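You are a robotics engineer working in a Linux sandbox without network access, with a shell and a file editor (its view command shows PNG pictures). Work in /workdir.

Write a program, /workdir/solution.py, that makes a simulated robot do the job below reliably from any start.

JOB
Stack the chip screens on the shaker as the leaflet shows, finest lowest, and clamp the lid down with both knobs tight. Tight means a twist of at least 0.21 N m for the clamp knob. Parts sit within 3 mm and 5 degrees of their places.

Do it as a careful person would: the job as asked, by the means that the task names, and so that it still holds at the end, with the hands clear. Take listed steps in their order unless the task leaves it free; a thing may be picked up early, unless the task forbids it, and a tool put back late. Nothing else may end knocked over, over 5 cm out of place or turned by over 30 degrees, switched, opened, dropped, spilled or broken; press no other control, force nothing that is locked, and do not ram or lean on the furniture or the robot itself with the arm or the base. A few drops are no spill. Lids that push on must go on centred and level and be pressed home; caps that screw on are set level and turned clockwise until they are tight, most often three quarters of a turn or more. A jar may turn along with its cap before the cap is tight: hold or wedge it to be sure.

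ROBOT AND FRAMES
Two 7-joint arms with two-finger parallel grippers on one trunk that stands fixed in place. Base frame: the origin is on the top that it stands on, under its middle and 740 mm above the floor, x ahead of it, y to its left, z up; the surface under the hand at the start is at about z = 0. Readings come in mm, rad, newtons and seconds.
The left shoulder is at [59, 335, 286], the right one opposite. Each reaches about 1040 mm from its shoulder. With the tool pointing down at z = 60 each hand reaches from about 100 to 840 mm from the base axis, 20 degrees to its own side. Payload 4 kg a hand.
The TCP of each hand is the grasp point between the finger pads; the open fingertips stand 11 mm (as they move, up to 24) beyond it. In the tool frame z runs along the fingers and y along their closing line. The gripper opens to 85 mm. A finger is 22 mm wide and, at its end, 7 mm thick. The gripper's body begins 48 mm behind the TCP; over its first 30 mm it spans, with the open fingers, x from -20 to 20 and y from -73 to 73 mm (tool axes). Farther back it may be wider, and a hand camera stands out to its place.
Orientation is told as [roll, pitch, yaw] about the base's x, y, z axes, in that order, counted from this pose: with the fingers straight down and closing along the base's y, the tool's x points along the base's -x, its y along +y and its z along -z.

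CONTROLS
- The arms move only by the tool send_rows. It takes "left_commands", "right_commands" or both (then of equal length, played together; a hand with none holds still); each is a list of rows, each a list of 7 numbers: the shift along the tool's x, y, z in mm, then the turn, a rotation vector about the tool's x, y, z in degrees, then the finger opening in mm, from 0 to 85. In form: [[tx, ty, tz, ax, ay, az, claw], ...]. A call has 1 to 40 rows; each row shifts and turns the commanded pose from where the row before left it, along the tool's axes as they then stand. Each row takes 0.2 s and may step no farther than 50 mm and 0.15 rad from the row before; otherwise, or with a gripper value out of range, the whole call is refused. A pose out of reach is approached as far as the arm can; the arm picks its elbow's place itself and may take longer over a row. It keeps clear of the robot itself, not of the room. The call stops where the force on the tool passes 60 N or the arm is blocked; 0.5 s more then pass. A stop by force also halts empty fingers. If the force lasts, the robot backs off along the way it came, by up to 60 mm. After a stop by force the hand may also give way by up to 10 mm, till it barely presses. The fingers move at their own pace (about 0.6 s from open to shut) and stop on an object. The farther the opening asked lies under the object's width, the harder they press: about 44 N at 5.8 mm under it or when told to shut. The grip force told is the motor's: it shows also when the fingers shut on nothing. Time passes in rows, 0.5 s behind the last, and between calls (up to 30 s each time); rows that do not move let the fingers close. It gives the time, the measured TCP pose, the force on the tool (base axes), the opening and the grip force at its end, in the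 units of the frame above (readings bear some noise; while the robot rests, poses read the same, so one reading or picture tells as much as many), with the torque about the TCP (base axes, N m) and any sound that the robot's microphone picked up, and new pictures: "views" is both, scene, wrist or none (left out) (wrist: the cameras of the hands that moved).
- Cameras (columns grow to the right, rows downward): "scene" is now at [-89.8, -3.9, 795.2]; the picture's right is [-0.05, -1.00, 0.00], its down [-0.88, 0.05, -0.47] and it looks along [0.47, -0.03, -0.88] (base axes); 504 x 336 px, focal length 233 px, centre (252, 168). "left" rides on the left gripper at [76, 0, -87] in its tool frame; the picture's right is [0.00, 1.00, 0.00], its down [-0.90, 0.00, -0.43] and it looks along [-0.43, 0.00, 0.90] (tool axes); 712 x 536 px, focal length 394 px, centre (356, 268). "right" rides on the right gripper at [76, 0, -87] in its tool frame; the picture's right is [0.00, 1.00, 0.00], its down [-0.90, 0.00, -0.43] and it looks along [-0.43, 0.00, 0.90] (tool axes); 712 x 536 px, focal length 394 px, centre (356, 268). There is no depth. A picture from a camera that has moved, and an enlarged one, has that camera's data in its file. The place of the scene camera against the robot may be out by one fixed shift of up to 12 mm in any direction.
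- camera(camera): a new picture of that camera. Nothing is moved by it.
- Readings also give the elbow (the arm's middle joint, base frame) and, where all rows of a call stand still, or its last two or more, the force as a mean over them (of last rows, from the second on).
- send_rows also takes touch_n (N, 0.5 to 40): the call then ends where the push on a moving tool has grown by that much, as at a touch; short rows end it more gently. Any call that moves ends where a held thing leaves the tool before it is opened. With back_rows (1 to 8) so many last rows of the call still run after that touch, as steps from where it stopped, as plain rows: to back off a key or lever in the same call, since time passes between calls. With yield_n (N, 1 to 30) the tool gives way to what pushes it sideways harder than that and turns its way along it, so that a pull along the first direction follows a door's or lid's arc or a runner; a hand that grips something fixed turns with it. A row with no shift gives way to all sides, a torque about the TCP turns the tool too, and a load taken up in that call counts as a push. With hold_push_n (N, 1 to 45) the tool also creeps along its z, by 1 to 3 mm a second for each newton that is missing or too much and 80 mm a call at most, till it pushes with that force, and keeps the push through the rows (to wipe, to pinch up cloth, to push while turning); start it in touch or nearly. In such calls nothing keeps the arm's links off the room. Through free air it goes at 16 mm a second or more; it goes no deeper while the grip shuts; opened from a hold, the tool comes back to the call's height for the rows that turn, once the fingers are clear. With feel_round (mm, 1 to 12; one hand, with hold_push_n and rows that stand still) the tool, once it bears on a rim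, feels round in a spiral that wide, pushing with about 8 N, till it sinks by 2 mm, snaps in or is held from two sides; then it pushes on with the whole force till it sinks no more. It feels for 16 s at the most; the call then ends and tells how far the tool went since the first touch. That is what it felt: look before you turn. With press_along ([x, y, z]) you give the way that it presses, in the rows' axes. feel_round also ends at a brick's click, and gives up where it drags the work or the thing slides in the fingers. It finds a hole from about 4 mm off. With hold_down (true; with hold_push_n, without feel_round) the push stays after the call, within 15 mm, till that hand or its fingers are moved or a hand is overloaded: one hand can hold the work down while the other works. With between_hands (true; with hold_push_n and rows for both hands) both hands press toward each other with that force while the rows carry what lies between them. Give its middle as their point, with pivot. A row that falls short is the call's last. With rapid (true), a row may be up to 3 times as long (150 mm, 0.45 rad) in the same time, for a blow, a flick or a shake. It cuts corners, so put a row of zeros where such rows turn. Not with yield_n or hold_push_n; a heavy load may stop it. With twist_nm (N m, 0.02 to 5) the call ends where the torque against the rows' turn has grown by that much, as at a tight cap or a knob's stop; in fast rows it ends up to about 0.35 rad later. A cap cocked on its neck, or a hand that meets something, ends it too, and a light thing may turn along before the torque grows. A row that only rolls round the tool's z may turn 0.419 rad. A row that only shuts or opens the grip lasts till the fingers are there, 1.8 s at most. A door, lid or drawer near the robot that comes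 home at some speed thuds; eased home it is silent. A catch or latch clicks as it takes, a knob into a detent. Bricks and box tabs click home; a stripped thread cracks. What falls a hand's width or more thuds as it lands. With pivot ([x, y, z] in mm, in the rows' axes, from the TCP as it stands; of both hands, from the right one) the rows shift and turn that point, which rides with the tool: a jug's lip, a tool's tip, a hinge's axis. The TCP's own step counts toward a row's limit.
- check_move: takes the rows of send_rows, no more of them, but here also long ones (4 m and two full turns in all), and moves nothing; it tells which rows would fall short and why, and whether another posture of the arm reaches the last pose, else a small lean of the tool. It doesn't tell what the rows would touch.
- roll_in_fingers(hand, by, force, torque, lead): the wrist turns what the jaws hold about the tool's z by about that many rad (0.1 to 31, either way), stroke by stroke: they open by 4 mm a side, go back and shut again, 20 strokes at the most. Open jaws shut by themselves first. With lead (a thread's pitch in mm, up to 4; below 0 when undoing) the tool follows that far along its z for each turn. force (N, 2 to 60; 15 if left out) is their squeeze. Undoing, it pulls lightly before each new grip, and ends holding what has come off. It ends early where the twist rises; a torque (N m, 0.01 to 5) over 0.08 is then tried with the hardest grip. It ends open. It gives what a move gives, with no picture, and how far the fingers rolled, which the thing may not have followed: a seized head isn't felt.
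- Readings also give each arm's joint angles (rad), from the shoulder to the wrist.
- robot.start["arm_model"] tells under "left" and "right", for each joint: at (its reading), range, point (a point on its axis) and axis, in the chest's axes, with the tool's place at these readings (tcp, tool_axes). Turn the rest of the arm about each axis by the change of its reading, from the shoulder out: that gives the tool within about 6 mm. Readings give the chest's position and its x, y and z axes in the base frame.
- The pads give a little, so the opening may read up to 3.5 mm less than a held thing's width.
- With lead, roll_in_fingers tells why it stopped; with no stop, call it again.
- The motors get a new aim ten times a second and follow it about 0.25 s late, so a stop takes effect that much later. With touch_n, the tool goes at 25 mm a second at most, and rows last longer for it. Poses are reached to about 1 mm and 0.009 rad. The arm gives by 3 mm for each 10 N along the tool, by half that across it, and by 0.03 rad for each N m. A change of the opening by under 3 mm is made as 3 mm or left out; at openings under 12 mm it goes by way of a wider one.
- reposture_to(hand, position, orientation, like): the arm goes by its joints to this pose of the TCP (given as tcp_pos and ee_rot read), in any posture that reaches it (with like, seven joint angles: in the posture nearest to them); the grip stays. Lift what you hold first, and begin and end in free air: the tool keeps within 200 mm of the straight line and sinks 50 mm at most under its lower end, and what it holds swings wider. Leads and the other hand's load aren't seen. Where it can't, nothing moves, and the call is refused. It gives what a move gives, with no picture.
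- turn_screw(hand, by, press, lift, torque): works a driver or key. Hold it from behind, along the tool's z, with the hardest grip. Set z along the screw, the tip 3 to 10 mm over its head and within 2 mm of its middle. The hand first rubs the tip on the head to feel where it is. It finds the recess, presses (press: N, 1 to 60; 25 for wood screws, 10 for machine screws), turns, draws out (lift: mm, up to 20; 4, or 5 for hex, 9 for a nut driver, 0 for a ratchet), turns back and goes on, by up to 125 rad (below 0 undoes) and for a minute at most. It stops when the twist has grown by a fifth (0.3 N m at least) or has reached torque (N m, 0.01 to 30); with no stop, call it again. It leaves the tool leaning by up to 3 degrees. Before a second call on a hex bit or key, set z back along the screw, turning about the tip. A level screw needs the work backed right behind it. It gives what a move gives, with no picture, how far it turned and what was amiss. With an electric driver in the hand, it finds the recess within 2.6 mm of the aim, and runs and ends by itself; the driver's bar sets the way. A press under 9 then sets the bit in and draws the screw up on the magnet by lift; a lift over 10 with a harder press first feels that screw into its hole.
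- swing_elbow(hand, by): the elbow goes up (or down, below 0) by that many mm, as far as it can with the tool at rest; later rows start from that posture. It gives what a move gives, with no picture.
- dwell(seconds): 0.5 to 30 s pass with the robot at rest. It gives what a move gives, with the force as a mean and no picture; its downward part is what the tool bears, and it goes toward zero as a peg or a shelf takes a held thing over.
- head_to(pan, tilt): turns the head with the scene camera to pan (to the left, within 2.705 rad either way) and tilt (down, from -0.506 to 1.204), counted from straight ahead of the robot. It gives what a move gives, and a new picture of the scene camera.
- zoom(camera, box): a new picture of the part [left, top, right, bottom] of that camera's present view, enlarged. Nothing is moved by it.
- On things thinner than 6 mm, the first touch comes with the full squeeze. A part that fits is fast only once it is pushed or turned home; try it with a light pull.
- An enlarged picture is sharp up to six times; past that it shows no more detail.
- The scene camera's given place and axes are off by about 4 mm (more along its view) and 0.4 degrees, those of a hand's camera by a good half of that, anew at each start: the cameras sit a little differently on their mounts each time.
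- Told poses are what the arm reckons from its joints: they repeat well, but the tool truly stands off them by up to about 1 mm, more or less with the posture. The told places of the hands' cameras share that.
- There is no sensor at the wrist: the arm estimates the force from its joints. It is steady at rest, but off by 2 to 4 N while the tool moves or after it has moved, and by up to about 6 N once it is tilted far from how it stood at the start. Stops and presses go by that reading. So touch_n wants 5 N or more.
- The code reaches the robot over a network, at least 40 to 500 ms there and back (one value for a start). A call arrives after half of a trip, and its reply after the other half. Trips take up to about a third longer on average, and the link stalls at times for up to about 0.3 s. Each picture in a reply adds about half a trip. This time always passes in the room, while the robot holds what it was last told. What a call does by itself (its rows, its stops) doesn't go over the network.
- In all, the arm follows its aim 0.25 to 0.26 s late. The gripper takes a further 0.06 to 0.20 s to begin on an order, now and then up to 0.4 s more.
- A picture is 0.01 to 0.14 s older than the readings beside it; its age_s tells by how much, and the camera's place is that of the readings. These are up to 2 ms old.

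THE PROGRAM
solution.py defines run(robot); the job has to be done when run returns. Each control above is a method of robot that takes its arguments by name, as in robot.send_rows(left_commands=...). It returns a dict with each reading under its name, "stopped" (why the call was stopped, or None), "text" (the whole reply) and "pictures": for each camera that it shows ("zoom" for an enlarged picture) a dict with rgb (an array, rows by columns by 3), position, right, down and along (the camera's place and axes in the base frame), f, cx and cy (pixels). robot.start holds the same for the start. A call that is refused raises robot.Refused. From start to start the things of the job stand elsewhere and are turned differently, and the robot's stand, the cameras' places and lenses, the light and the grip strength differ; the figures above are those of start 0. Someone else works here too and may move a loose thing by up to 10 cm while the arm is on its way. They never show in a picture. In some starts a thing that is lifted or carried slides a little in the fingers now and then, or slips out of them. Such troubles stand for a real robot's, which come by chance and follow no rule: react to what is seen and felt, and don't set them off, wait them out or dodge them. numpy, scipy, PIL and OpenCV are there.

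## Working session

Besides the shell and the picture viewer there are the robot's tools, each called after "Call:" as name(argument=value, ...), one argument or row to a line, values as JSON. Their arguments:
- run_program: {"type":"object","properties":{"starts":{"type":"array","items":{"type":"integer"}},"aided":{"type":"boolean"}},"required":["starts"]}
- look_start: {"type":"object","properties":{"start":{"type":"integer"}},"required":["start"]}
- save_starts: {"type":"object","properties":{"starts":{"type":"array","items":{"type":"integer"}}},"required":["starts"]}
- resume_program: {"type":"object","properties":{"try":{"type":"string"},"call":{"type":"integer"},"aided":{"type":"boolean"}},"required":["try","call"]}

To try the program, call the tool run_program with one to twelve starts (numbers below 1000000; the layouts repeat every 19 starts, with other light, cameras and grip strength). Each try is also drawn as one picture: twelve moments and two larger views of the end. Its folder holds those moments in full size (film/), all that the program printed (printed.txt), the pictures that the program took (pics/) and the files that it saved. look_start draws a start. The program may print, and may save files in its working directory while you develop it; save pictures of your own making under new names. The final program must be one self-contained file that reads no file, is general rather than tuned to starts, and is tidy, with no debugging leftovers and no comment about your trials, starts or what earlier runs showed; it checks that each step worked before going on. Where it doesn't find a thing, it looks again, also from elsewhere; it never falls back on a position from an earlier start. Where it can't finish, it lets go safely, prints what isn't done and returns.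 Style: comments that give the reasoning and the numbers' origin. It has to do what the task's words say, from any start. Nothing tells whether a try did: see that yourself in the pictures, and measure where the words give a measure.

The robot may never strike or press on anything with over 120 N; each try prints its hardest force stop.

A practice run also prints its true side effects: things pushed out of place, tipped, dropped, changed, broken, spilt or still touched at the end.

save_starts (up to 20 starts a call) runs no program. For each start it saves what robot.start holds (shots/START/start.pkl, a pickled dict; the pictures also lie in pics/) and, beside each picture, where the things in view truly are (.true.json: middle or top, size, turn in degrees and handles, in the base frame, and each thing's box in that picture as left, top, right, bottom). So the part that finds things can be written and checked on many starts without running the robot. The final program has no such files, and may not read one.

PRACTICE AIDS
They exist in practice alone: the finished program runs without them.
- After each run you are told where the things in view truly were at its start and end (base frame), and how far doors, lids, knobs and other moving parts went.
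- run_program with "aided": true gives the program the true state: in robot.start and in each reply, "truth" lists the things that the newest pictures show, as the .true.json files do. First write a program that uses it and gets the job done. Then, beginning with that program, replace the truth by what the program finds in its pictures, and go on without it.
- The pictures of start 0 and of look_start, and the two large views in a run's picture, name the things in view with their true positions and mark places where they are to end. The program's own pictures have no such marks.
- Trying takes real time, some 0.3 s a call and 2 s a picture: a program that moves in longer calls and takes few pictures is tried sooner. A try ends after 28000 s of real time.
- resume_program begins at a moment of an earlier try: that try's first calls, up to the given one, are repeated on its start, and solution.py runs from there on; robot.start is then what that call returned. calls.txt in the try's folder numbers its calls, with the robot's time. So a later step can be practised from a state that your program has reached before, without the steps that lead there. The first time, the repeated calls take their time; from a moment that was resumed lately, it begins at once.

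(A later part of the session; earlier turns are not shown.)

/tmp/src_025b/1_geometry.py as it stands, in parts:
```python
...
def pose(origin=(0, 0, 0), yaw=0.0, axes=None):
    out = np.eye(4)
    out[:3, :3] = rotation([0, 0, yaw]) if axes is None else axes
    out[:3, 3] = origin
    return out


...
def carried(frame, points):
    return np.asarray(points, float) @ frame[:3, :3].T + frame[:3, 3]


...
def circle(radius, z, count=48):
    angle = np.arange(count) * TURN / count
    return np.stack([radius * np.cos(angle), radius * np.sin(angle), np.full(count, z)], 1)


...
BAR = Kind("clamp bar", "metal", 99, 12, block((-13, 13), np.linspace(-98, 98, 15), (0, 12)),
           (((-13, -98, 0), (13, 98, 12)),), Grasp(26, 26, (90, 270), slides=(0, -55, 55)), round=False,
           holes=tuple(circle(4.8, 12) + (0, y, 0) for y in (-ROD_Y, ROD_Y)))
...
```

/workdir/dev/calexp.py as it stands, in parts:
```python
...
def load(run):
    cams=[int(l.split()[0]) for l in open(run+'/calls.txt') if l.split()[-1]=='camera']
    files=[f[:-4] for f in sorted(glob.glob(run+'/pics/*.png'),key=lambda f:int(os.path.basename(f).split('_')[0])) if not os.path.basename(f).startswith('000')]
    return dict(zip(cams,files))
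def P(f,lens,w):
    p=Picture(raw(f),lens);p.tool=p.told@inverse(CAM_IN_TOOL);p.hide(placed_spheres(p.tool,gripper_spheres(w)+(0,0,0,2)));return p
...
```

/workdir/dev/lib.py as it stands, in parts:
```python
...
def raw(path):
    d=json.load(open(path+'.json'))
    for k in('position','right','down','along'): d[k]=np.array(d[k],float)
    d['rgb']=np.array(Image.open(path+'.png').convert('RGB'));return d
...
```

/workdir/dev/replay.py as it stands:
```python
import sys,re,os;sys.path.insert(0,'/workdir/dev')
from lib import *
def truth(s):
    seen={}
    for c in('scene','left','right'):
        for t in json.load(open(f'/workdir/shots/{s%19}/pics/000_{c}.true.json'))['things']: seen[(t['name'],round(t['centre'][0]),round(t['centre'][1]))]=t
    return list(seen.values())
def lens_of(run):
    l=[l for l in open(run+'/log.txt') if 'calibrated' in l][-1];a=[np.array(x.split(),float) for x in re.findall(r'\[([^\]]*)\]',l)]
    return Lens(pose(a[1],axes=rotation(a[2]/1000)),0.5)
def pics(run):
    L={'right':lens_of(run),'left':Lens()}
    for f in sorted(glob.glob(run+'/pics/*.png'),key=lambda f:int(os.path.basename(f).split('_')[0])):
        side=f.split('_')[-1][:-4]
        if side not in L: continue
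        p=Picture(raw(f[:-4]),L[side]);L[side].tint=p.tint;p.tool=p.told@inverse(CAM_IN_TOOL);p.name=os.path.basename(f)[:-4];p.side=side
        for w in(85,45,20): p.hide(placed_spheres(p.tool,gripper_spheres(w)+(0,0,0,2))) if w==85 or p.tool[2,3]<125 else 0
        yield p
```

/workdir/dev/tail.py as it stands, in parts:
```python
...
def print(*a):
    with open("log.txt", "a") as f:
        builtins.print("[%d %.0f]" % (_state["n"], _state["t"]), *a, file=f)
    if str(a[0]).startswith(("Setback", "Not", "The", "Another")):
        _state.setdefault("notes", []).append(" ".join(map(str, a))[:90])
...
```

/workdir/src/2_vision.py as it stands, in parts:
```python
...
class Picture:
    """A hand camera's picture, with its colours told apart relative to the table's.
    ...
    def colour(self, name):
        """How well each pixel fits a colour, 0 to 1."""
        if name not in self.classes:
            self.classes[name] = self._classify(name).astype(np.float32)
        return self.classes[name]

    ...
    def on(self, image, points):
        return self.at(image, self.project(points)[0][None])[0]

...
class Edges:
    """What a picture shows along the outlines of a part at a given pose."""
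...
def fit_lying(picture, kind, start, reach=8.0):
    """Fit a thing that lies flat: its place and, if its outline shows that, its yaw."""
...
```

```bash
cd /workdir; sed -n 331,600p src/6_job.py; cat dev/tail.py; cat dev/ed.py; cat /tmp/t3.py
```

```text
    def put_down(self, hand):
        """Get rid of a part that cannot go on to its goal: on a free spot, or else right here."""
        thing, hand.grip = hand.load, hand.taken
        thing.pose = hand.now @ hand.grip
        try:
            if hand.width > EMPTY:
                hand.move([raised(hand.now, self.planner.headroom(thing.pose))], 10)
            path = self.planner.way_down(hand) if hand.width > EMPTY else None
            if path:
                hand.move(path[1:], 30)
            if hand.width > EMPTY:
                hand.move([raised(hand.now, -(hand.now @ hand.grip)[2, 3] - 3)], 3, touch_n=6)
        finally:
            thing.pose = hand.now @ hand.grip
            thing.lose(upset=True)
            self.let_go(hand, "loose")

    def inspect(self, thing, goal, aside=4.0):
        """A fitted part's pose as the right hand sees it from where it stands, or None."""
        picture = self.picture(self.right)
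        fit = best_fit([picture], thing.kind, goal, (aside, aside, 6, 0.03, 0.03, 0 if thing.kind.round else 0.3),
                       reach=5)
        turn = mesh_turn(picture, fit.pose) if thing.kind.labelled else None
        print("   inspect", thing.kind.name, (fit.pose[:3, 3] - goal[:3, 3]).round(1), np.degrees(rotation_vector(fit.pose @ pose(yaw=turn or 0) @ inverse(goal))).round(1), "s%.2f v%.2f e%.2f" % (fit.support, fit.in_view, fit.error))  # DEBUG
        return fit.pose @ pose(yaw=turn or 0) if fit.support > 0.45 else None

    # ---- stacking

    def put_aside(self, thing):
        """Put a part where the right hand can take it from above.  Gives whether a hand could."""
        thing.bad_spots.append(thing.pose)
        plan = self.planner.relay(thing, self.places(thing.kind))
        if plan is None:
            return False
        print("   relay", thing.kind.name, plan.hand.side, round(math.pi - tilt(plan.grasp), 2), thing.pose[:2, 3].round(), plan.goal[:2, 3].round())  # DEBUG
        self.pick(thing, plan)
        self.carry(plan.hand, plan.goal)
        self.set_down(plan.hand, plan.goal)
        thing.pose = plan.goal
        self.let_go(plan.hand, "loose")
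        self.look(plan.hand)
        return True

    def clear_corners(self):
        """Move out a part that the stack would shut in.  Gives True when there is none to move."""
        for thing in self.world.things[1:]:
            self.find(thing)
            if self.planner.shut_in_later(thing) and self.put_aside(thing):
                return False
        return True

    def bring(self, thing, plan):
        """Take a part to its place and see that it sits there."""
        hand, name = plan.hand, thing.kind.name
        self.pick(thing, plan)
        self.carry(hand, plan.goal)
        early = self.set_down(hand, plan.goal)
        if early < -7 and self.fitted:
            self.fitted.pop().lose(upset=True)
            raise Setback(f"there is nothing under the {name}")
        if thing.kind is KNOB:
            hand.load, thing.pose = None, raised(plan.goal, early)
            self.run_down(thing)
            return
        thing.pose = plan.goal
        self.let_go(hand, "placed")
        seen = self.inspect(thing, plan.goal)
        if seen is None or not in_place(thing.kind, seen, plan.goal):
            thing.lose(upset=True)
            raise Setback(f"the {name} does not seem to sit right")

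    def fit(self):
        """Fill the next place.  Gives False if a part was only brought nearer."""
        kind = PLACES[len(self.fitted)][0]
        place = self.place(kind)
        # Of two alike, one that has gone astray comes first: it may lie in the other's way.
        thing = min(self.world.loose(kind),
                    key=lambda thing: -1 if thing.pose is None or thing.upset else apart(thing.pose, place))
        self.find(thing)
        if kind.labelled:
            self.find_label(thing)
            if thing.pose is None:
                raise Setback(f"the {kind.name} is not where it was")
        turn_known = thing.label_known or not kind.labelled
        if turn_known and in_place(kind, thing.pose, place):
            thing.pose = pose((*place[:2, 3], thing.pose[2, 3]), heading(thing.pose))
            if kind is KNOB:
                self.straddle(thing)
                self.run_down(thing)
        else:
            plan = turn_known and self.planner.transfer(self.right, thing, thing.pose, 0, self.places(kind))
            if not plan:
                # If it is hemmed in, a neighbour goes first.
                if any(map(self.put_aside, (thing, *self.world.neighbours(thing)))):
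                    return False
                # Have a closer look, and give all grasps and spots another chance.
                thing.upset, thing.bad_spots, self.planner.barred = True, [], []
                raise Setback(f"no hand can take the {kind.name}")
            print("fit", kind.name, thing.pose[:2, 3].round(1), round(math.degrees(heading(thing.pose))), thing.votes if kind.labelled else "", "tool yaw", round(math.degrees(heading(thing.pose @ plan.grasp))), round(math.degrees(heading(plan.goal @ plan.grasp))))  # DEBUG
            self.bring(thing, plan)
        thing.state = "placed"
        self.fitted.append(thing)
        return True

    # ---- the knobs

    def measure_knob(self, knob):
        """Note its yaw, and its height where that is out by more than a picture's 3 mm."""
        seen = self.inspect(knob, knob.pose, 0.5)
        if seen is not None:
            z = (seen if abs(seen[2, 3] - knob.pose[2, 3]) > 3 else knob.pose)[2, 3]
            knob.pose = pose((*knob.pose[:2, 3], z), heading(seen))
        return seen is not None

    def straddle(self, knob):
        """Put the open fingers on either side of a knob's flats, with the wrist wound back."""
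        hand = self.right

        def unwound(tool):
            joints = self.planner.posture(hand, tool)
            return math.inf if joints is None else abs(joints[6] - STROKE / 2)

        tool = min((knob.pose @ grasp for grasp in grasps(KNOB, 0)), key=unwound)
        self.travel(hand, raised(tool, 70), KNOB.grasp.opening)
        self.measure_knob(knob)
        tool = min((knob.pose @ grasp for grasp in grasps(KNOB, 0)), key=lambda other: mismatch(other, tool)[1])
        hand.settle(raised(tool, 30))
        if hand.lower(tool, 4, 8) > 3:
            raise Setback("the fingers met something at a knob")
        hand.settle(tool)

    def run_down(self, knob):
        """Spin the knob between the fingers down to 1 mm over its washer, or else off again."""
        hand, knob.state = self.right, "loose"
        for _ in range(3):
            stopped = None
            while not stopped and (turns := min((knob.pose[2, 3] - KNOB_Z - 1) / PITCH, 2)) > 0.05:
                rolled, stopped = hand.spin(turns)
                knob.pose = pose(knob.pose[:3, 3] - (0, 0, max(rolled, 0.1) * PITCH), heading(hand.now))
                print("   rolled", round(rolled, 2), stopped, knob.pose[2, 3].round(1), hand.now[:3, 3], hand.joints[6])  # DEBUG
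                hand.settle(knob.pose @ tool_pose((0, 0, KNOB.grasp.height), 0))
            hand.go(raised(hand.now, 70), pace=20)
            if not self.measure_knob(knob):
                knob.lose(upset=True)
                raise Setback("a knob does not show on its rod")
            if knob.pose[2, 3] < KNOB_Z + 3:
                return
            self.straddle(knob)
        hand.spin(-4.9)
        hand.load, knob.state = knob, "held"
        hand.grip = hand.taken = inverse(tool_pose((0, 0, KNOB.grasp.height), 0))
        hand.set_opening(0)
        raise Setback("a knob does not run down its thread")

    def stroke(self, opening, limit):
        """Turn the fingers round a knob in 15 steps, or till the twist is at a limit.  Gives the readings."""
        hand, twists = self.right, []
        hand.set_opening(opening)
        # The first step only takes up the give of the pads.
        hand.screw(STROKE / 15)
        while len(twists) < 3 or (len(twists) < 14 and np.mean(twists[-3:]) < limit):
            twists.append(hand.screw(STROKE / 15))
        hand.set_opening(KNOB.grasp.opening)
        hand.go(raised(hand.now, 70), pace=20)
        return np.array(twists)

    def tighten(self, knob, zero):
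        """One stroke in the hardest grip.  Gives the twist that the knob withstood, or None if it gave."""
        self.straddle(knob)
        before = heading(knob.pose)
        twists = self.stroke(0, zero + TIGHT) - zero
        # A weak grip slips before it gets to TIGHT; then the knob stays put.
        stayed = self.measure_knob(knob) and abs(wrapped(heading(knob.pose) - before, TURN / 6)) < 0.15
        print("   stroke", round(knob.pose[1, 3]), len(twists), "stayed" if stayed else "", round(math.degrees(wrapped(before - heading(knob.pose), TURN / 6))), "zero %.2f mean %.2f" % (zero, twists.mean()), np.round(twists[-6:], 2), knob.pose[2, 3].round(1), self.right.joints[6])  # DEBUG
        if twists[-3:].mean() >= TIGHT:
            return twists[-3:].mean()
        if stayed:
            return PEAK * twists.mean()
        knob.pose = at_height(knob.pose, max(knob.pose[2, 3] - PITCH * STROKE / TURN, KNOB_Z - 1.5))
        return None

    def clamp(self):
        """The bar rocks on the lid's boss, so the knobs take turns until each has held twice running."""
        knobs, held = self.fitted[-2:], []
        # The wrist's estimate of the twist is off by up to 0.2 N m; open fingers show by how much.
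        self.straddle(knobs[1])
        zero = self.stroke(KNOB.grasp.opening, math.inf).mean()
        # Fifteen strokes take a knob down by 8 mm, far more than is left.
        for knob in knobs * 15:
            twist = self.tighten(knob, zero)
            held = [] if twist is None else held + [twist]
            if len(held) >= 4 and np.mean(held) > ASKED:
                print(f"The knobs withstand a twist of about {np.mean(held):.2f} N m.")
                return True
            if len(held) == 8:
                break
        raise GiveUp("the knobs do not prove tight")

    # ---- the whole

    def recover(self):
        """After a setback, leave both hands empty and off what they were at."""
        for hand in self.hands:
            try:
                if hand.load:
                    self.put_down(hand)
                elif hand.now[2, 3] < TRAVEL_LEVELS[-1]:
                    if hand.opening == 0:
                        hand.set_opening(KNOB.grasp.opening)
                    self.withdraw(hand)
            except Setback as setback:
                print(f"Setback: {setback}")

    def persist(self, step):
        """Try a step until it gives a result."""
        for _ in range(14):
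            try:
                if step():
                    return
            except Setback as setback:
                print(f"Setback: {setback}")
                self.recover()
                self.setbacks += 1
                if self.setbacks > 40:
                    break
        raise GiveUp("too many setbacks")

    def do(self):
        for hand in self.hands:
            self.look(hand, self.robot.start["pictures"].get(hand.side))
        self.find(self.world.shaker)
        self.persist(self.calibrate)
        # Everything is found before anything is moved, so that no move runs into what is unknown.
        for thing in (self.world.leaflet, *self.world.things):
            self.find(thing)
        print("found", [(t.kind.name, *t.pose[:2, 3].round().tolist()) for t in self.world.standing()], self.world.left, self.world.right, self.world.far)  # DEBUG
        self.planner.choose_rests()
        self.persist(self.clear_corners)
        while len(self.fitted) < len(PLACES):
            self.persist(self.fit)
        self.persist(self.clamp)

    def clear_hands(self):
        self.recover()
        for hand in self.hands:
            try:
                if mismatch(hand.now, hand.rest)[0] > 20:
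                    self.travel(hand, hand.rest)
            except Setback as setback:
                print(f"The {hand.side} hand stays where it is: {setback}")


def run(robot):
    job = Job(robot)
    try:
        job.do()
        print("Done: the screens are stacked, and the lid is clamped down with both knobs tight.")
    except GiveUp as reason:
        left = [f"fit the {kind.name}" for kind, _, _ in PLACES[len(job.fitted):]] + ["tighten the knobs"]
        print(f"Not finished, as {reason}.  Still to do: {', '.join(left)}.")
    job.clear_hands()


import builtins, time, traceback, pickle, resource
_run, _state = run, {"t": 0, "n": 0}
def print(*a):
    with open("log.txt", "a") as f:
        builtins.print("[%d %.0f]" % (_state["n"], _state["t"]), *a, file=f)
    if str(a[0]).startswith(("Setback", "Not", "The", "Another")):
        _state.setdefault("notes", []).append(" ".join(map(str, a))[:90])
class _Spy:
    def __init__(s, robot): s.robot, s.start, s.Refused = robot, robot.start, robot.Refused
    def __getattr__(s, name):
        def call(**k):
            o = getattr(s.robot, name)(**k)
            _state["n"] += 1
            if "t" in o: _state["t"] = o["t"]
            if o.get("stopped") and "as much as was asked" not in o["stopped"]: print("   stop:", name, o["stopped"])
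            if name == "check_move" and any("short" in k for k in o): print("   check:", o["text"][:300])
            for line in o.get("text", "").split("\n"):
                if any(w in line.lower() for w in ("sound", "hear", "micro", "thud", "crack", "click")): print("   SOUND", line)
            if name == "send_rows" and 30 < o["right_gripper_width"] < 35: _state["F"] = o["right_finger_force"]
            return o
        return call
def run(robot):
    t0 = time.time()
    try:
        _run(_Spy(robot))
    except Exception:
        print(traceback.format_exc()); builtins.print(traceback.format_exc()[-600:])
    notes = _state.get("notes", [])
    builtins.print("F", _state.get("F"), "cpu %.0f mem %d;" % (time.process_time(), resource.getrusage(0).ru_maxrss / 1000), len(notes), "notes:", " | ".join(notes[:3] + notes[3:][-1:]))

def sub(f,a,b):
    f='/workdir/src/'+f;s=open(f).read();assert s.count(a)==1,(f,s.count(a),a);open(f,'w').write(s.replace(a,b))
def between(f,a,b,new):
    f='/workdir/src/'+f;s=open(f).read();assert s.count(a)==1,(f,s.count(a),a);i=s.index(a);j=s.index(b,i+1) if b else len(s);open(f,'w').write(s[:i]+new+s[j:])
import sys;sys.path.insert(0,'/workdir/dev')
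from calexp import *
from replay import lens_of
run='runs/026_start125';M=load(run);L=lens_of(run);L.tint=Picture(raw(M[min(M)]),L).tint
for a,b in((354,361),(362,371),(379,388),(398,404),(405,411)):
    ps=[P(f,L if f.endswith('right') else Lens(tint=L.tint),85) for c,f in M.items() if a<=c<=b]
    print(a,b,[f[-5:] for c,f in M.items() if a<=c<=b],[[(f.pose[:2,3].round(1),round(f.support,2)) for f in detect(p,BAR)] for p in ps])
    guesses=[g for p in ps for fl in(0,20,40) for g in rough_poses(p,BAR,fl,.25)]
    out=[];orig=S.best_fit
    def bf(*a,**k): f=orig(*a,**k);out.append(f);return f
    S.best_fit=bf;w=S.fit_fallen(ps,BAR,guesses,lambda g:carried(g,BAR.outline)[:,2].min()>-5);S.best_fit=orig
    print('   ',[(round(math.degrees(tilt(f.pose))),round(f.pose[2,3]),round(f.merit,2)) for f in out])
```

```bash
cd /workdir; sed -n 66,90p src/2_vision.py; cat dev/calexp.py | head -40; python3 /tmp/t3.py; grep -n -i "bar" runs/026_start125/log.txt | cut -c1-220
```

```text
        if name not in self.classes:
            self.classes[name] = self._classify(name).astype(np.float32)
        return self.classes[name]

    def _classify(self, name):
        cool, green, light = self.cool, self.green, self.light
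        if name == "table":
            return ramp(np.hypot(cool, green), 0.085, 0.055) * ramp(light, -1.2, -0.9)
        if name == "bare":
            return 1 - self.colour("teal")
        # Grey things are 0.2 cooler and 0.04 less green than the beige table.
        hues = {"red": (208, 24, 0.6), "orange": (176, 18, 0.6), "yellow": (157, 17, 0.6),
                "green": (66, 32, 0.3), "blue": (-14, 24, 0.5), "teal": (14, 26, 0.24)}
        if name in hues:
            hue, spread, strength = hues[name]
            off = np.abs(wrapped(np.degrees(np.arctan2(green + 0.04, cool - 0.2)) - hue, 360))
            return (ramp(off, spread + 4, spread - 4)
                    * ramp(np.hypot(cool - 0.2, green + 0.04), 0.75 * strength, 1.1 * strength))
        neutral = (ramp(cool, 0.04, 0.09) * ramp(cool, 0.48, 0.38)
                   * ramp(np.abs(green + 0.04), 0.16, 0.10))
        if name == "black":   # the chroma of very dark pixels is mostly noise
            very_dark = ramp(light, -1.1, -1.4) * ramp(np.hypot(cool - 0.2, green), 0.6, 0.4)
            return np.maximum(neutral * ramp(light, -0.3, -0.5), very_dark)
        darkest = {"grey": -1.1, "metal": -0.9, "paper": -0.15}[name]
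        return neutral * ramp(light, darkest - 0.3, darkest + 0.1)
import sys,re,os;sys.path.insert(0,'/workdir/dev')
from lib import *
import lib
def load(run):
    cams=[int(l.split()[0]) for l in open(run+'/calls.txt') if l.split()[-1]=='camera']
    files=[f[:-4] for f in sorted(glob.glob(run+'/pics/*.png'),key=lambda f:int(os.path.basename(f).split('_')[0])) if not os.path.basename(f).startswith('000')]
    return dict(zip(cams,files))
def P(f,lens,w):
    p=Picture(raw(f),lens);p.tool=p.told@inverse(CAM_IN_TOOL);p.hide(placed_spheres(p.tool,gripper_spheres(w)+(0,0,0,2)));return p
def cal(ps,shaker,zoom,zs):
    src=S_src.replace('0.006, 0.006, 0.006, 0.012,','0.006, 0.006, 0.006, %g,'%zs).replace('1 + change[6]','%g + change[6]'%zoom)
    ns=dict(S.__dict__);exec(src,ns);return ns['calibrate'](ps,shaker)
S_src=src[src.index('def calibrate(pictures, shaker)'):src.index('# ---------------------------------------------------------------- the arms')]
K={k.name:k for k in KINDS}
if __name__=='__main__':
  for run in sys.argv[1:]:
    M=load(run);log=open(run+'/log.txt').read().split('\n')
    l=[l for l in log if 'calibrated' in l][0];n=int(l[1:].split()[0]);cnt=int(l.split()[-1])
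    a=[np.array(x.split(),float) for x in re.findall(r'\[([^\]]*)\]',l)]
    sh=pose((*a[3],0),float(l.split()[-3]))
    fs=[f for c,f in M.items() if c<=n and f.endswith('right')][-cnt:]
    L=Lens();ps=[]
    for f in fs: ps.append(P(f,L,85));L.tint=ps[-1].tint
    ins=[(int(l[1:].split()[0]),re.search(r'inspect (.*?) \[',l).group(1)) for l in log if 'inspect' in l and 'knob' not in l]
    ips=[(P(M[c],L,K[k].grasp.opening),K[k]) for c,k in ins]
    gr=[(int(l[1:].split()[0]),re.search(r'grip (.*?) r ',l).group(1)) for l in log if re.search(r'  grip (.*?) r ',l)]
    print(run, 'f',ps[0].told_focal)
    for zoom,zs in((1,.012),(1,1e-6),(.995,1e-6)):
        lens,s2,mis=cal(ps,sh,zoom,zs);out=[]
        for p,k in ips:
            p.use(lens)
            goals=[s2@pose((0,y,z)) for kk,y,z in PLACES if kk is k]
            g=min(goals,key=lambda g:apart(g,p.tool))
            fit=best_fit([p],k,g,(4,4,6,.03,.03,0 if k.round else .3),reach=5);out.append(fit.pose[2,3]-g[2,3])
        print('  %.4f'%lens.zoom,lens.mount[:3,3].round(1),s2[:2,3].round(1),'%.2f'%mis,np.round(out,1))
354 361 ['right', 'right', 'right'] [[(array([351.5, 200.3]), np.float64(1.0))], [(array([351.4, 200.8]), np.float64(0.62))], [(array([351.4, 200.4]), np.float64(1.0))]]
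    [(3, 0, np.float64(0.88)), (3, 0, np.float64(0.88)), (2, 0, np.float64(0.88)), (4, 0, np.float64(0.89)), (1, 0, np.float64(0.87)), (3, 0, np.float64(0.88)), (3, 0, np.float64(0.88)), (3, 0, np.float64(0.88)), (4, 0, np.float64(0.89)), (1, 0, np.float64(0.87)), (23, 2, np.float64(0.21)), (21, 2, np.float64(0.06)), (10, 3, np.float64(0.17)), (7, 1, np.float64(0.37)), (10, 3, np.float64(0.18)), (23, 1, np.float64(0.19)), (45, 13, np.float64(0.31)), (12, -6, np.float64(0.02)), (11, 1, np.float64(0.11)), (8, 2, np.float64(0.13))]
362 371 ['right', 'right', 'right'] [[(array([351.9, 200.4]), np.float64(0.62))], [], [(array([351.6, 200.5]), np.float64(0.64))]]
    [(1, 0, np.float64(0.52)), (2, 0, np.float64(0.53)), (2, 0, np.float64(0.53)), (1, 0, np.float64(0.52)), (1, 0, np.float64(0.53)), (36, 10, np.float64(0.27)), (43, 12, np.float64(0.47)), (37, 8, np.float64(0.29)), (14, 2, np.float64(0.07)), (43, 12, np.float64(0.58)), (1, 0, np.float64(0.52)), (2, 0, np.float64(0.52)), (2, 0, np.float64(0.52)), (2, 0, np.float64(0.52)), (1, 0, np.float64(0.52)), (17, -4, np.float64(-3.0)), (35, 6, np.float64(0.33)), (43, 12, np.float64(0.54)), (36, 10, np.float64(0.27)), (43, 12, np.float64(0.55))]
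379 388 ['right', 'right', 'right'] [[(array([351.8, 200.3]), np.float64(0.6))], [], [(array([351.7, 200.5]), np.float64(0.63))]]
    [(2, -1, np.float64(0.58)), (2, -1, np.float64(0.57)), (2, -1, np.float64(0.62)), (2, -1, np.float64(0.58)), (2, -1, np.float64(0.55)), (11, -3, np.float64(-0.19)), (43, 11, np.float64(0.51)), (61, 0, np.float64(0.53)), (32, 4, np.float64(0.28)), (43, 11, np.float64(0.58)), (13, -4, np.float64(-0.16)), (4, -4, np.float64(0.05)), (15, 1, np.float64(0.11)), (43, 11, np.float64(0.42)), (43, 11, np.float64(0.58)), (2, -1, np.float64(0.56)), (2, -1, np.float64(0.59)), (69, 15, np.float64(0.73)), (2, -1, np.float64(0.6)), (2, -1, np.float64(0.56))]
398 404 ['right', 'right', 'right'] [[(array([351.6, 200.5]), np.float64(0.61))], [], [(array([351.6, 200.6]), np.float64(0.67))]]
    [(1, 0, np.float64(0.54)), (0, 0, np.float64(0.54)), (1, 0, np.float64(0.54)), (0, 0, np.float64(0.54)), (0, 0, np.float64(0.54)), (36, 10, np.float64(0.25)), (76, -3, np.float64(-0.12)), (36, 10, np.float64(0.27)), (11, 1, np.float64(0.06)), (44, 12, np.float64(0.59)), (25, -6, np.float64(-0.23)), (12, 1, np.float64(0.01)), (36, 10, np.float64(0.27)), (17, 0, np.float64(-0.02)), (44, 12, np.float64(0.57)), (1, 0, np.float64(0.54)), (1, 0, np.float64(0.54)), (1, 0, np.float64(0.54)), (0, 0, np.float64(0.54)), (0, 0, np.float64(0.54))]
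405 411 ['right', 'right', 'right'] [[(array([351.2, 200.5]), np.float64(0.76))], [(array([351.2, 200.5]), np.float64(0.62))], [(array([351.4, 200.4]), np.float64(1.0))]]
    [(0, -1, np.float64(0.59)), (0, -1, np.float64(0.61)), (0, -1, np.float64(0.59)), (0, -1, np.float64(0.62)), (0, -1, np.float64(0.61)), (10, 2, np.float64(0.19)), (19, 1, np.float64(0.16)), (19, 1, np.float64(0.25)), (10, 2, np.float64(0.19)), (40, 11, np.float64(0.5)), (0, -1, np.float64(0.6)), (0, -1, np.float64(0.59)), (40, 11, np.float64(0.72)), (0, -1, np.float64(0.61)), (0, -1, np.float64(0.6)), (10, 3, np.float64(0.19)), (43, 12, np.float64(0.28)), (19, 1, np.float64(0.21)), (71, 20, np.float64(0.28)), (40, 11, np.float64(0.57))]
2:[22 79] found [('shaker', 415.0, -85.0), ('leaflet', 542.0, -286.0), ('catch pan', 533.0, 254.0), ('blue screen', 289.0, -530.0), ('green screen', 341.0, 149.0), ('yellow screen', 442.0, -409.0), ('red screen', 177.0, 
43:[281 478]    relay clamp bar left 0.15 [ 232. -323.] [ 390. -340.]
44:[295 500]    grip clamp bar l 26.0  | [ 1.5 -0.1  0.5] [-0.  -0.   0.1] s0.85 v0.51 e0.24 | [ 1.5 -0.1  0.6] [-0.   0.   0.1] s0.86 v0.50 e0.24
45:[298 502]    grip clamp bar l 26.0  | [ 1.9 -0.2  0.3] [-0.   0.   0.2] s0.86 v0.48 e0.18 | [ 1.9 -0.2  0.3] [-0.   0.   0.1] s0.87 v0.50 e0.16
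46:[303 510]    set down clamp bar [0 0] 0.4 [ 0.4 -1.1] [ 0.  -1.2  2.7]
47:[306 514] fit clamp bar [ 390.4 -340.6] -6  tool yaw -96 -90
48:[320 539]    grip clamp bar r 26.0  | [0.8 0.5 2.6] [-0.  -0.  -0.1] s0.86 v0.56 e0.19 | [0.8 0.5 2.4] [ 0.  -0.2 -0.1] s0.86 v0.55 e0.18
49:[327 548]    grip clamp bar r 26.0  | [0.6 0.6 0.4] [-0. -0.  0.] s0.74 v0.50 e0.20 | [0.6 0.6 0.2] [-0.1 -0.3  0.1] s0.78 v0.51 e0.20
50:[332 557]    set down clamp bar [0 0] 12.2 [ 0.9 -0.2] [-0.4 -0.9  1.1]
51:[334 558]    grip clamp bar r 26.0  | [-0.6  1.   0.5] [-0.  -0.1  0. ] s0.83 v0.55 e0.16 | [-0.6  1.1  0.5] [ 0.  -0.2 -0. ] s0.83 v0.55 e0.16
52:[339 564]    set down clamp bar [0 0] 10.4 [-0.5 -0.4] [ 0.1 -1.2 -0.2]
53:[341 566]    grip clamp bar r 26.0  | [-0.7  0.9 -1.1] [ 0.   0.  -0.1] s0.82 v0.52 e0.18 | [-0.4  0.8  0.4] [-0.   1.4 -0.1] s0.82 v0.52 e0.19
54:[345 571]    set down clamp bar [1. 0.] 9.2 [-0.2 -0.1] [ 1.1 -0.8 -2.8]
55:[347 572]    grip clamp bar r 26.0  | [ 0.5  0.8 -2.6] [ 0.   0.1 -0. ] s0.81 v0.50 e0.24 | [1.  0.6 0.1] [0.2 3.  0. ] s0.78 v0.54 e0.14
56:[347 572] Setback: the clamp bar has moved too far in the fingers
57:[361 617]    located clamp bar [3.508e+02 2.005e+02 2.000e-01] tilt 4.0 yaw 0 3
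58:[371 667]    located clamp bar [356.6 233.6  11.8] tilt 43.2 yaw 0 3
59:[371 667] Setback: no hand can take the clamp bar
60:[378 688]    located clamp bar [351.6 200.4   0. ] tilt 0.0 yaw 0 3
61:[388 740]    located clamp bar [347.8 200.5  14.9] tilt 68.8 yaw 0 3
62:[388 740] Setback: no hand can take the clamp bar
63:[397 778]    located clamp bar [3.504e+02 2.005e+02 2.000e-01] tilt 5.3 yaw 0 3
64:[404 806]    located clamp bar [356.5 232.4  12.1] tilt 43.5 yaw 0 3
65:[404 806] Setback: no hand can take the clamp bar
66:[411 829]    located clamp bar [346.5 200.1  11. ] tilt 40.1 yaw 0 3
67:[417 847]    located clamp bar [351.8 200.5   0. ] tilt 0.0 yaw 0 3
68:[417 847] fit clamp bar [351.8 200.5] 0  tool yaw -90 -90
69:[430 866]    grip clamp bar r 26.0  | [0.3 0.5 2.3] [-0.  -0.  -0.1] s0.86 v0.56 e0.20 | [0.2 0.5 1.7] [ 0.  -0.7 -0.1] s0.87 v0.55 e0.19
70:[437 876]    grip clamp bar r 26.0  | [0.2 0.4 0.7] [ 0.  -0.1 -0. ] s0.76 v0.52 e0.18 | [0.1 0.4 0.5] [ 0.1 -0.2 -0. ] s0.77 v0.54 e0.18
71:[442 885]    set down clamp bar [0 0] 11.9 [-0.2 -0.2] [ 0.2 -0.1 -1.1]
72:[444 886]    grip clamp bar r 26.0  | [0.4 0.2 0.4] [ 0.  -0.1 -0. ] s0.78 v0.52 e0.17 | [-1.   0.2  0.2] [ 0.1 -0.3 -0. ] s0.84 v0.56 e0.17
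73:[449 894]    set down clamp bar [0 0] -0.2 [ 0.6 -0.1] [-0.5 -0.8  2.4]
74:[452 897]    inspect clamp bar [ 1.2 -1.2 -1.5] [-0.6  0.  -0.1] s0.84 v1.00 e0.20
```

```bash
cd /workdir; cat > /tmp/t4.py <<'E'
import sys;sys.path.insert(0,'/workdir/dev')
from calexp import *
from replay import lens_of
run='runs/026_start125';M=load(run);L=lens_of(run);L.tint=Picture(raw(M[min(M)]),L).tint
ims=[]
for c,f in M.items():
    if 362<=c<=371:
        p=P(f,L,85);w=pose((351.6,200.5,0),0)
        fit=fit_lying(p,BAR,w);e=Edges(p,BAR,fit.pose,3.0)
        im=np.ascontiguousarray(raw(f)['rgb']).copy()
        m=(p.colour('metal')*255).astype(np.uint8);m=np.dstack([m]*3)
        close=e.found&e.clear&(np.abs(e.offsets)/e.blur<max(1.2,.7*e.scale))
        for px,cl,fo,ok in zip(e.pixels,e.clear,e.found,close):
            for i in(im,m):cv2.circle(i,tuple(int(v) for v in px),1,(0,255,0) if ok else (255,0,0) if cl else (0,0,255),-1)
        lo=np.maximum(e.pixels.min(0)-30,0).astype(int);hi=(e.pixels.max(0)+30).astype(int)
        ims.append(np.vstack([im,m]))
        mid=carried(fit.pose,[(0,0,12),(-13,0,6),(13,0,6),(-13,40,6),(13,40,6)])
        print(p.on(p.light,mid).round(2),p.on(p.cool,mid).round(2),p.on(p.green,mid).round(2))
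from PIL import Image
Image.fromarray(np.hstack(ims)).save('/tmp/o.png')
E
python3 /tmp/t4.py
```

```text
[ 0.32  0.34 -1.09  0.34 -0.98] [ 0.18  0.18 -0.05  0.18 -0.03] [-0.04 -0.04  0.04 -0.04  0.01]
[ 0.02 -0.4   0.08 -0.49 -0.06] [ 0.14  0.03  0.16 -0.    0.14] [-0.04 -0.01 -0.04 -0.   -0.04]
[ 0.07  0.15 -1.34 -0.02 -0.99] [ 0.16  0.17 -0.04  0.14 -0.06] [-0.04 -0.04  0.07 -0.03  0.  ]
```

View /tmp/o.png

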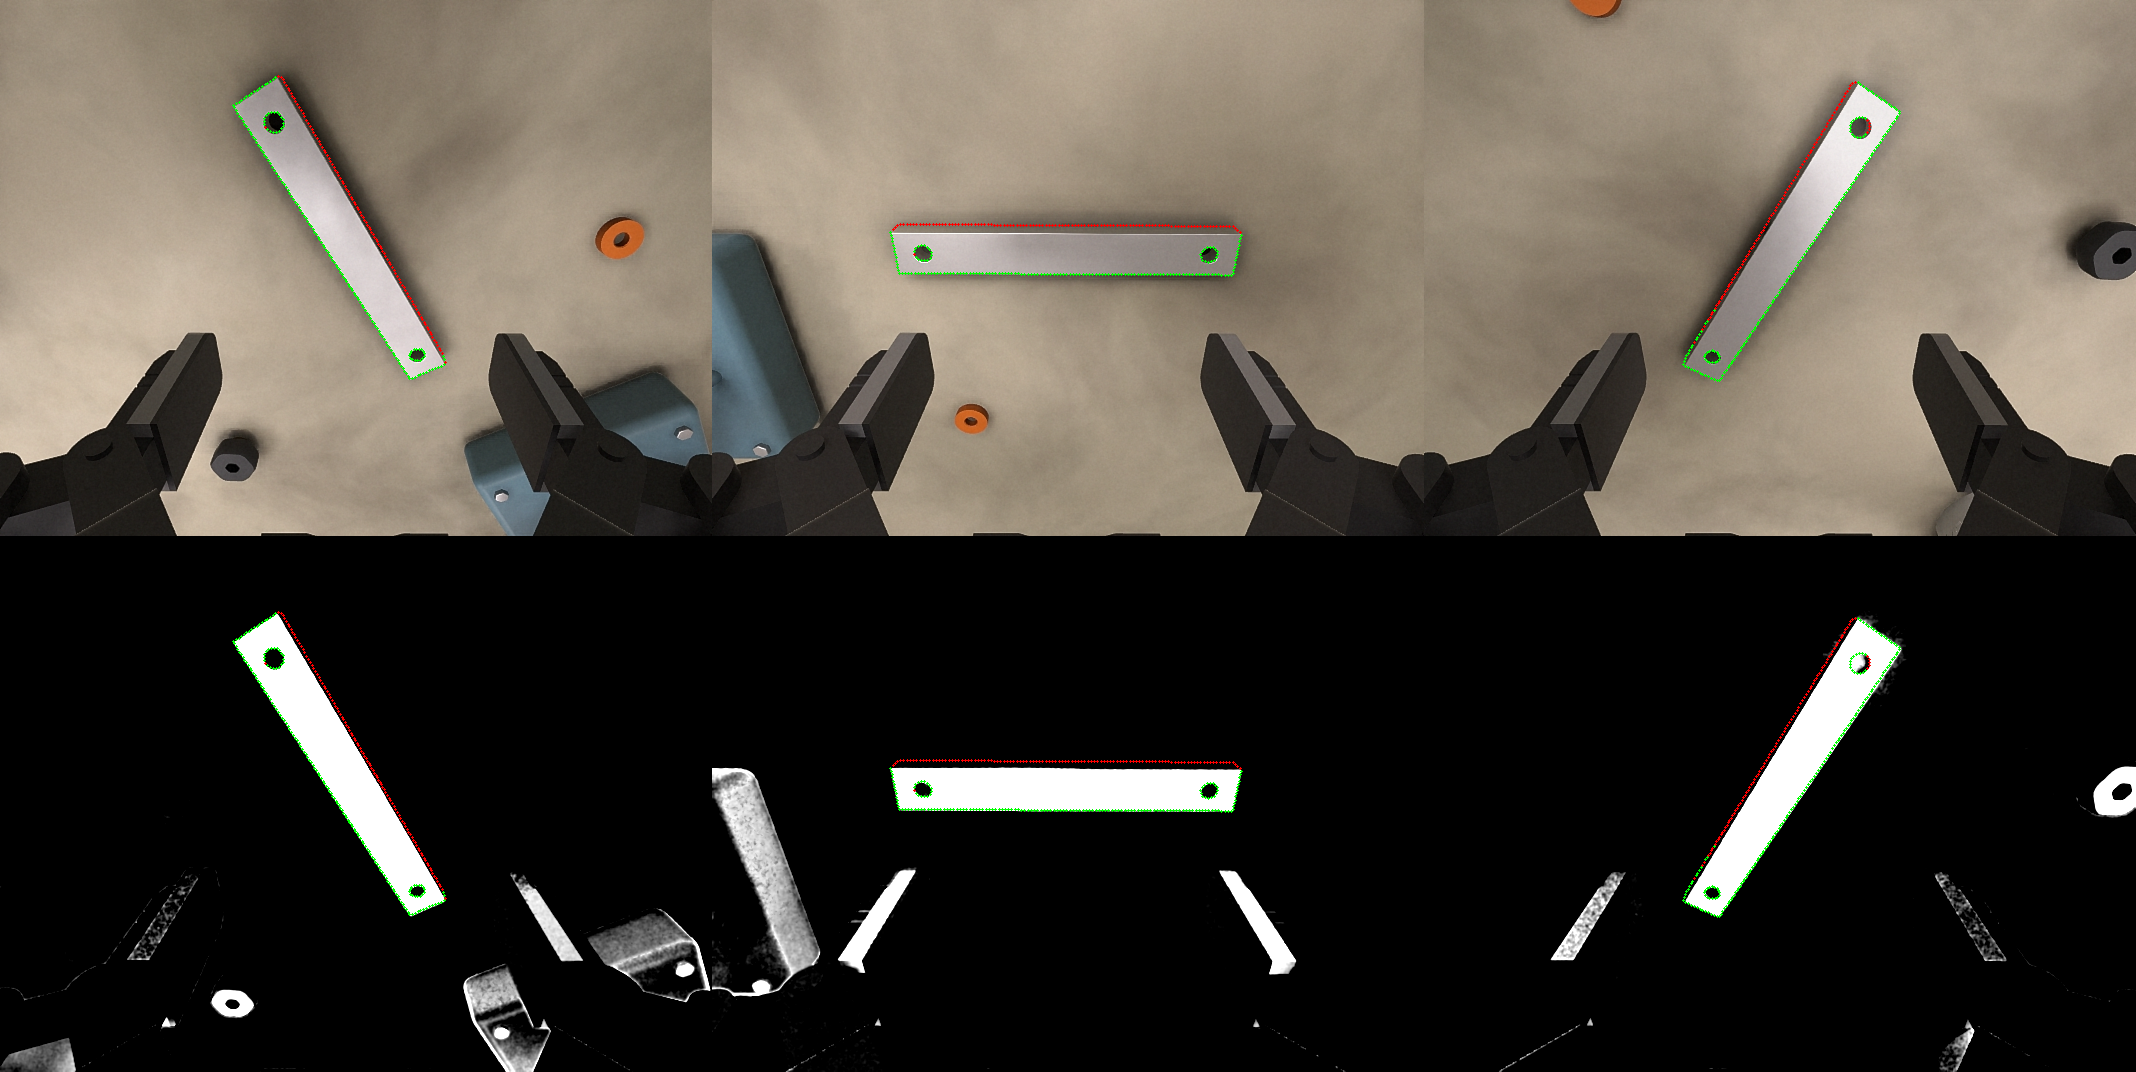

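```bash
cd /workdir; cat dev/gripset.py | head -50; cat dev/lib.py | head -40; ls runs | tail -25; ls -la /tmp/s1.pkl /tmp/s2.pkl
```

```text
"""collect grip pictures (file, lens mount, tint, width, kind, stage) of runs"""
import sys;sys.path.insert(0,'/workdir/dev')
from calexp import *
from replay import lens_of
def collect(run):
    M=load(run);log=open(run+'/log.txt').read().split('\n');L=lens_of(run);out=[];stage=0;tints={}
    l=[l for l in log if 'calibrated' in l][0];n=int(l[1:].split()[0]);cnt=int(l.split()[-1])
    a=[np.array(x.split(),float) for x in re.findall(r'\[([^\]]*)\]',l)];sh=pose((*a[3],0),float(l.split()[-3]))
    L.tint=Picture(raw(run+'/pics/000_right'),L).tint
    for c,f in M.items():
        if f.endswith('right'): tints[c]=L.tint;L.tint=Picture(raw(f),L).tint
    if '025' in run:
        cs=[c for c in tints if c<=n][-cnt:];L=calibrate([P(M[c],Lens(tint=tints[c]),85) for c in cs],sh)[0]
    for i,l in enumerate(log):
        if re.search(r'\] fit |relay',l): stage=0 if '025' in run else 1
        m=re.search(r'  grip (.*?) r ([\d.]+)',l)
        if not m: continue
        c=int(l[1:].split()[0]);stage+=1
        tool=P(M[c],L,0).tool
        if stage==1 or stage==2: lean=math.pi-tilt(tool)
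        if lean<.05 and stage>1: out.append((M[c],L.mount,tints[c],float(m.group(2)),m.group(1),stage,sh))
    return out
if __name__=='__main__':
    pickle.dump(sum(map(collect,sys.argv[2:]),[]),open(sys.argv[1],'wb'))
import sys,json,glob,pickle,types,time
import numpy as np
from PIL import Image
src=''.join(open(f).read() for f in sorted(glob.glob('/workdir/src/[0-9]_*.py')))
S=types.ModuleType('S');sys.modules['S']=S;exec(compile(src,'solution.py','exec'),S.__dict__)
globals().update({k:v for k,v in S.__dict__.items() if not k.startswith('__')})
np.set_printoptions(precision=2,suppress=True,linewidth=170)
def raw(path):
    d=json.load(open(path+'.json'))
    for k in('position','right','down','along'): d[k]=np.array(d[k],float)
    d['rgb']=np.array(Image.open(path+'.png').convert('RGB'));return d
CAM_IN_TOOL=pose(CAMERA,axes=Rotation.from_matrix(np.array([[0,1,0],[-.9023,0,-.4311],[-.4311,0,.9023]]).T).as_matrix())
def pic(d,w=85,mount=np.eye(4),tint=None):
    p=Picture(raw(d) if isinstance(d,str) else d,Lens(mount,tint=tint));p.tool=p.told@inverse(CAM_IN_TOOL)
    if w is not None:
        p.hide(placed_spheres(p.tool,gripper_spheres(w)+(0,0,0,2)))
    return p
def overlay(p,items,out,scale=1,crop=None):
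    im=p.rgb.copy();im[p.clear<.5]=im[p.clear<.5]*.7+(60,0,60);im=cv2.resize(im,None,fx=scale,fy=scale,interpolation=cv2.INTER_CUBIC).clip(0,255).astype(np.uint8)
    for k,T in items:
        pts=k.outline if hasattr(k,'outline') else k
        for u,v in (silhouette(p,carried(T,pts))[1]+.5)*scale:
            if abs(u)<5e3 and abs(v)<5e3: cv2.circle(im,(int(u),int(v)),1 if scale>1 else 0,(255,0,255),-1)
    if crop: im=im[crop[1]*scale:crop[3]*scale,crop[0]*scale:crop[2]*scale]
    Image.fromarray(im).save(out)
TRUE={'catch pan':'catch pan','lid':'screen lid','washer':'nylon washer','knob':'clamp knob'}
021_start110
021_start111
022_start108
023_start108
024_start108
025_start112
025_start113
025_start114
025_start115
025_start116
025_start117
025_start118
025_start119
025_start121
025_start122
026_start123
026_start124
026_start125
026_start126
026_start127
026_start128
026_start129
026_start130
026_start131
026_start132
-rw-r--r-- 1 agent agent 31554 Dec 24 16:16 /tmp/s1.pkl
-rw-r--r-- 1 agent agent 32578 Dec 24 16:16 /tmp/s2.pkl
```

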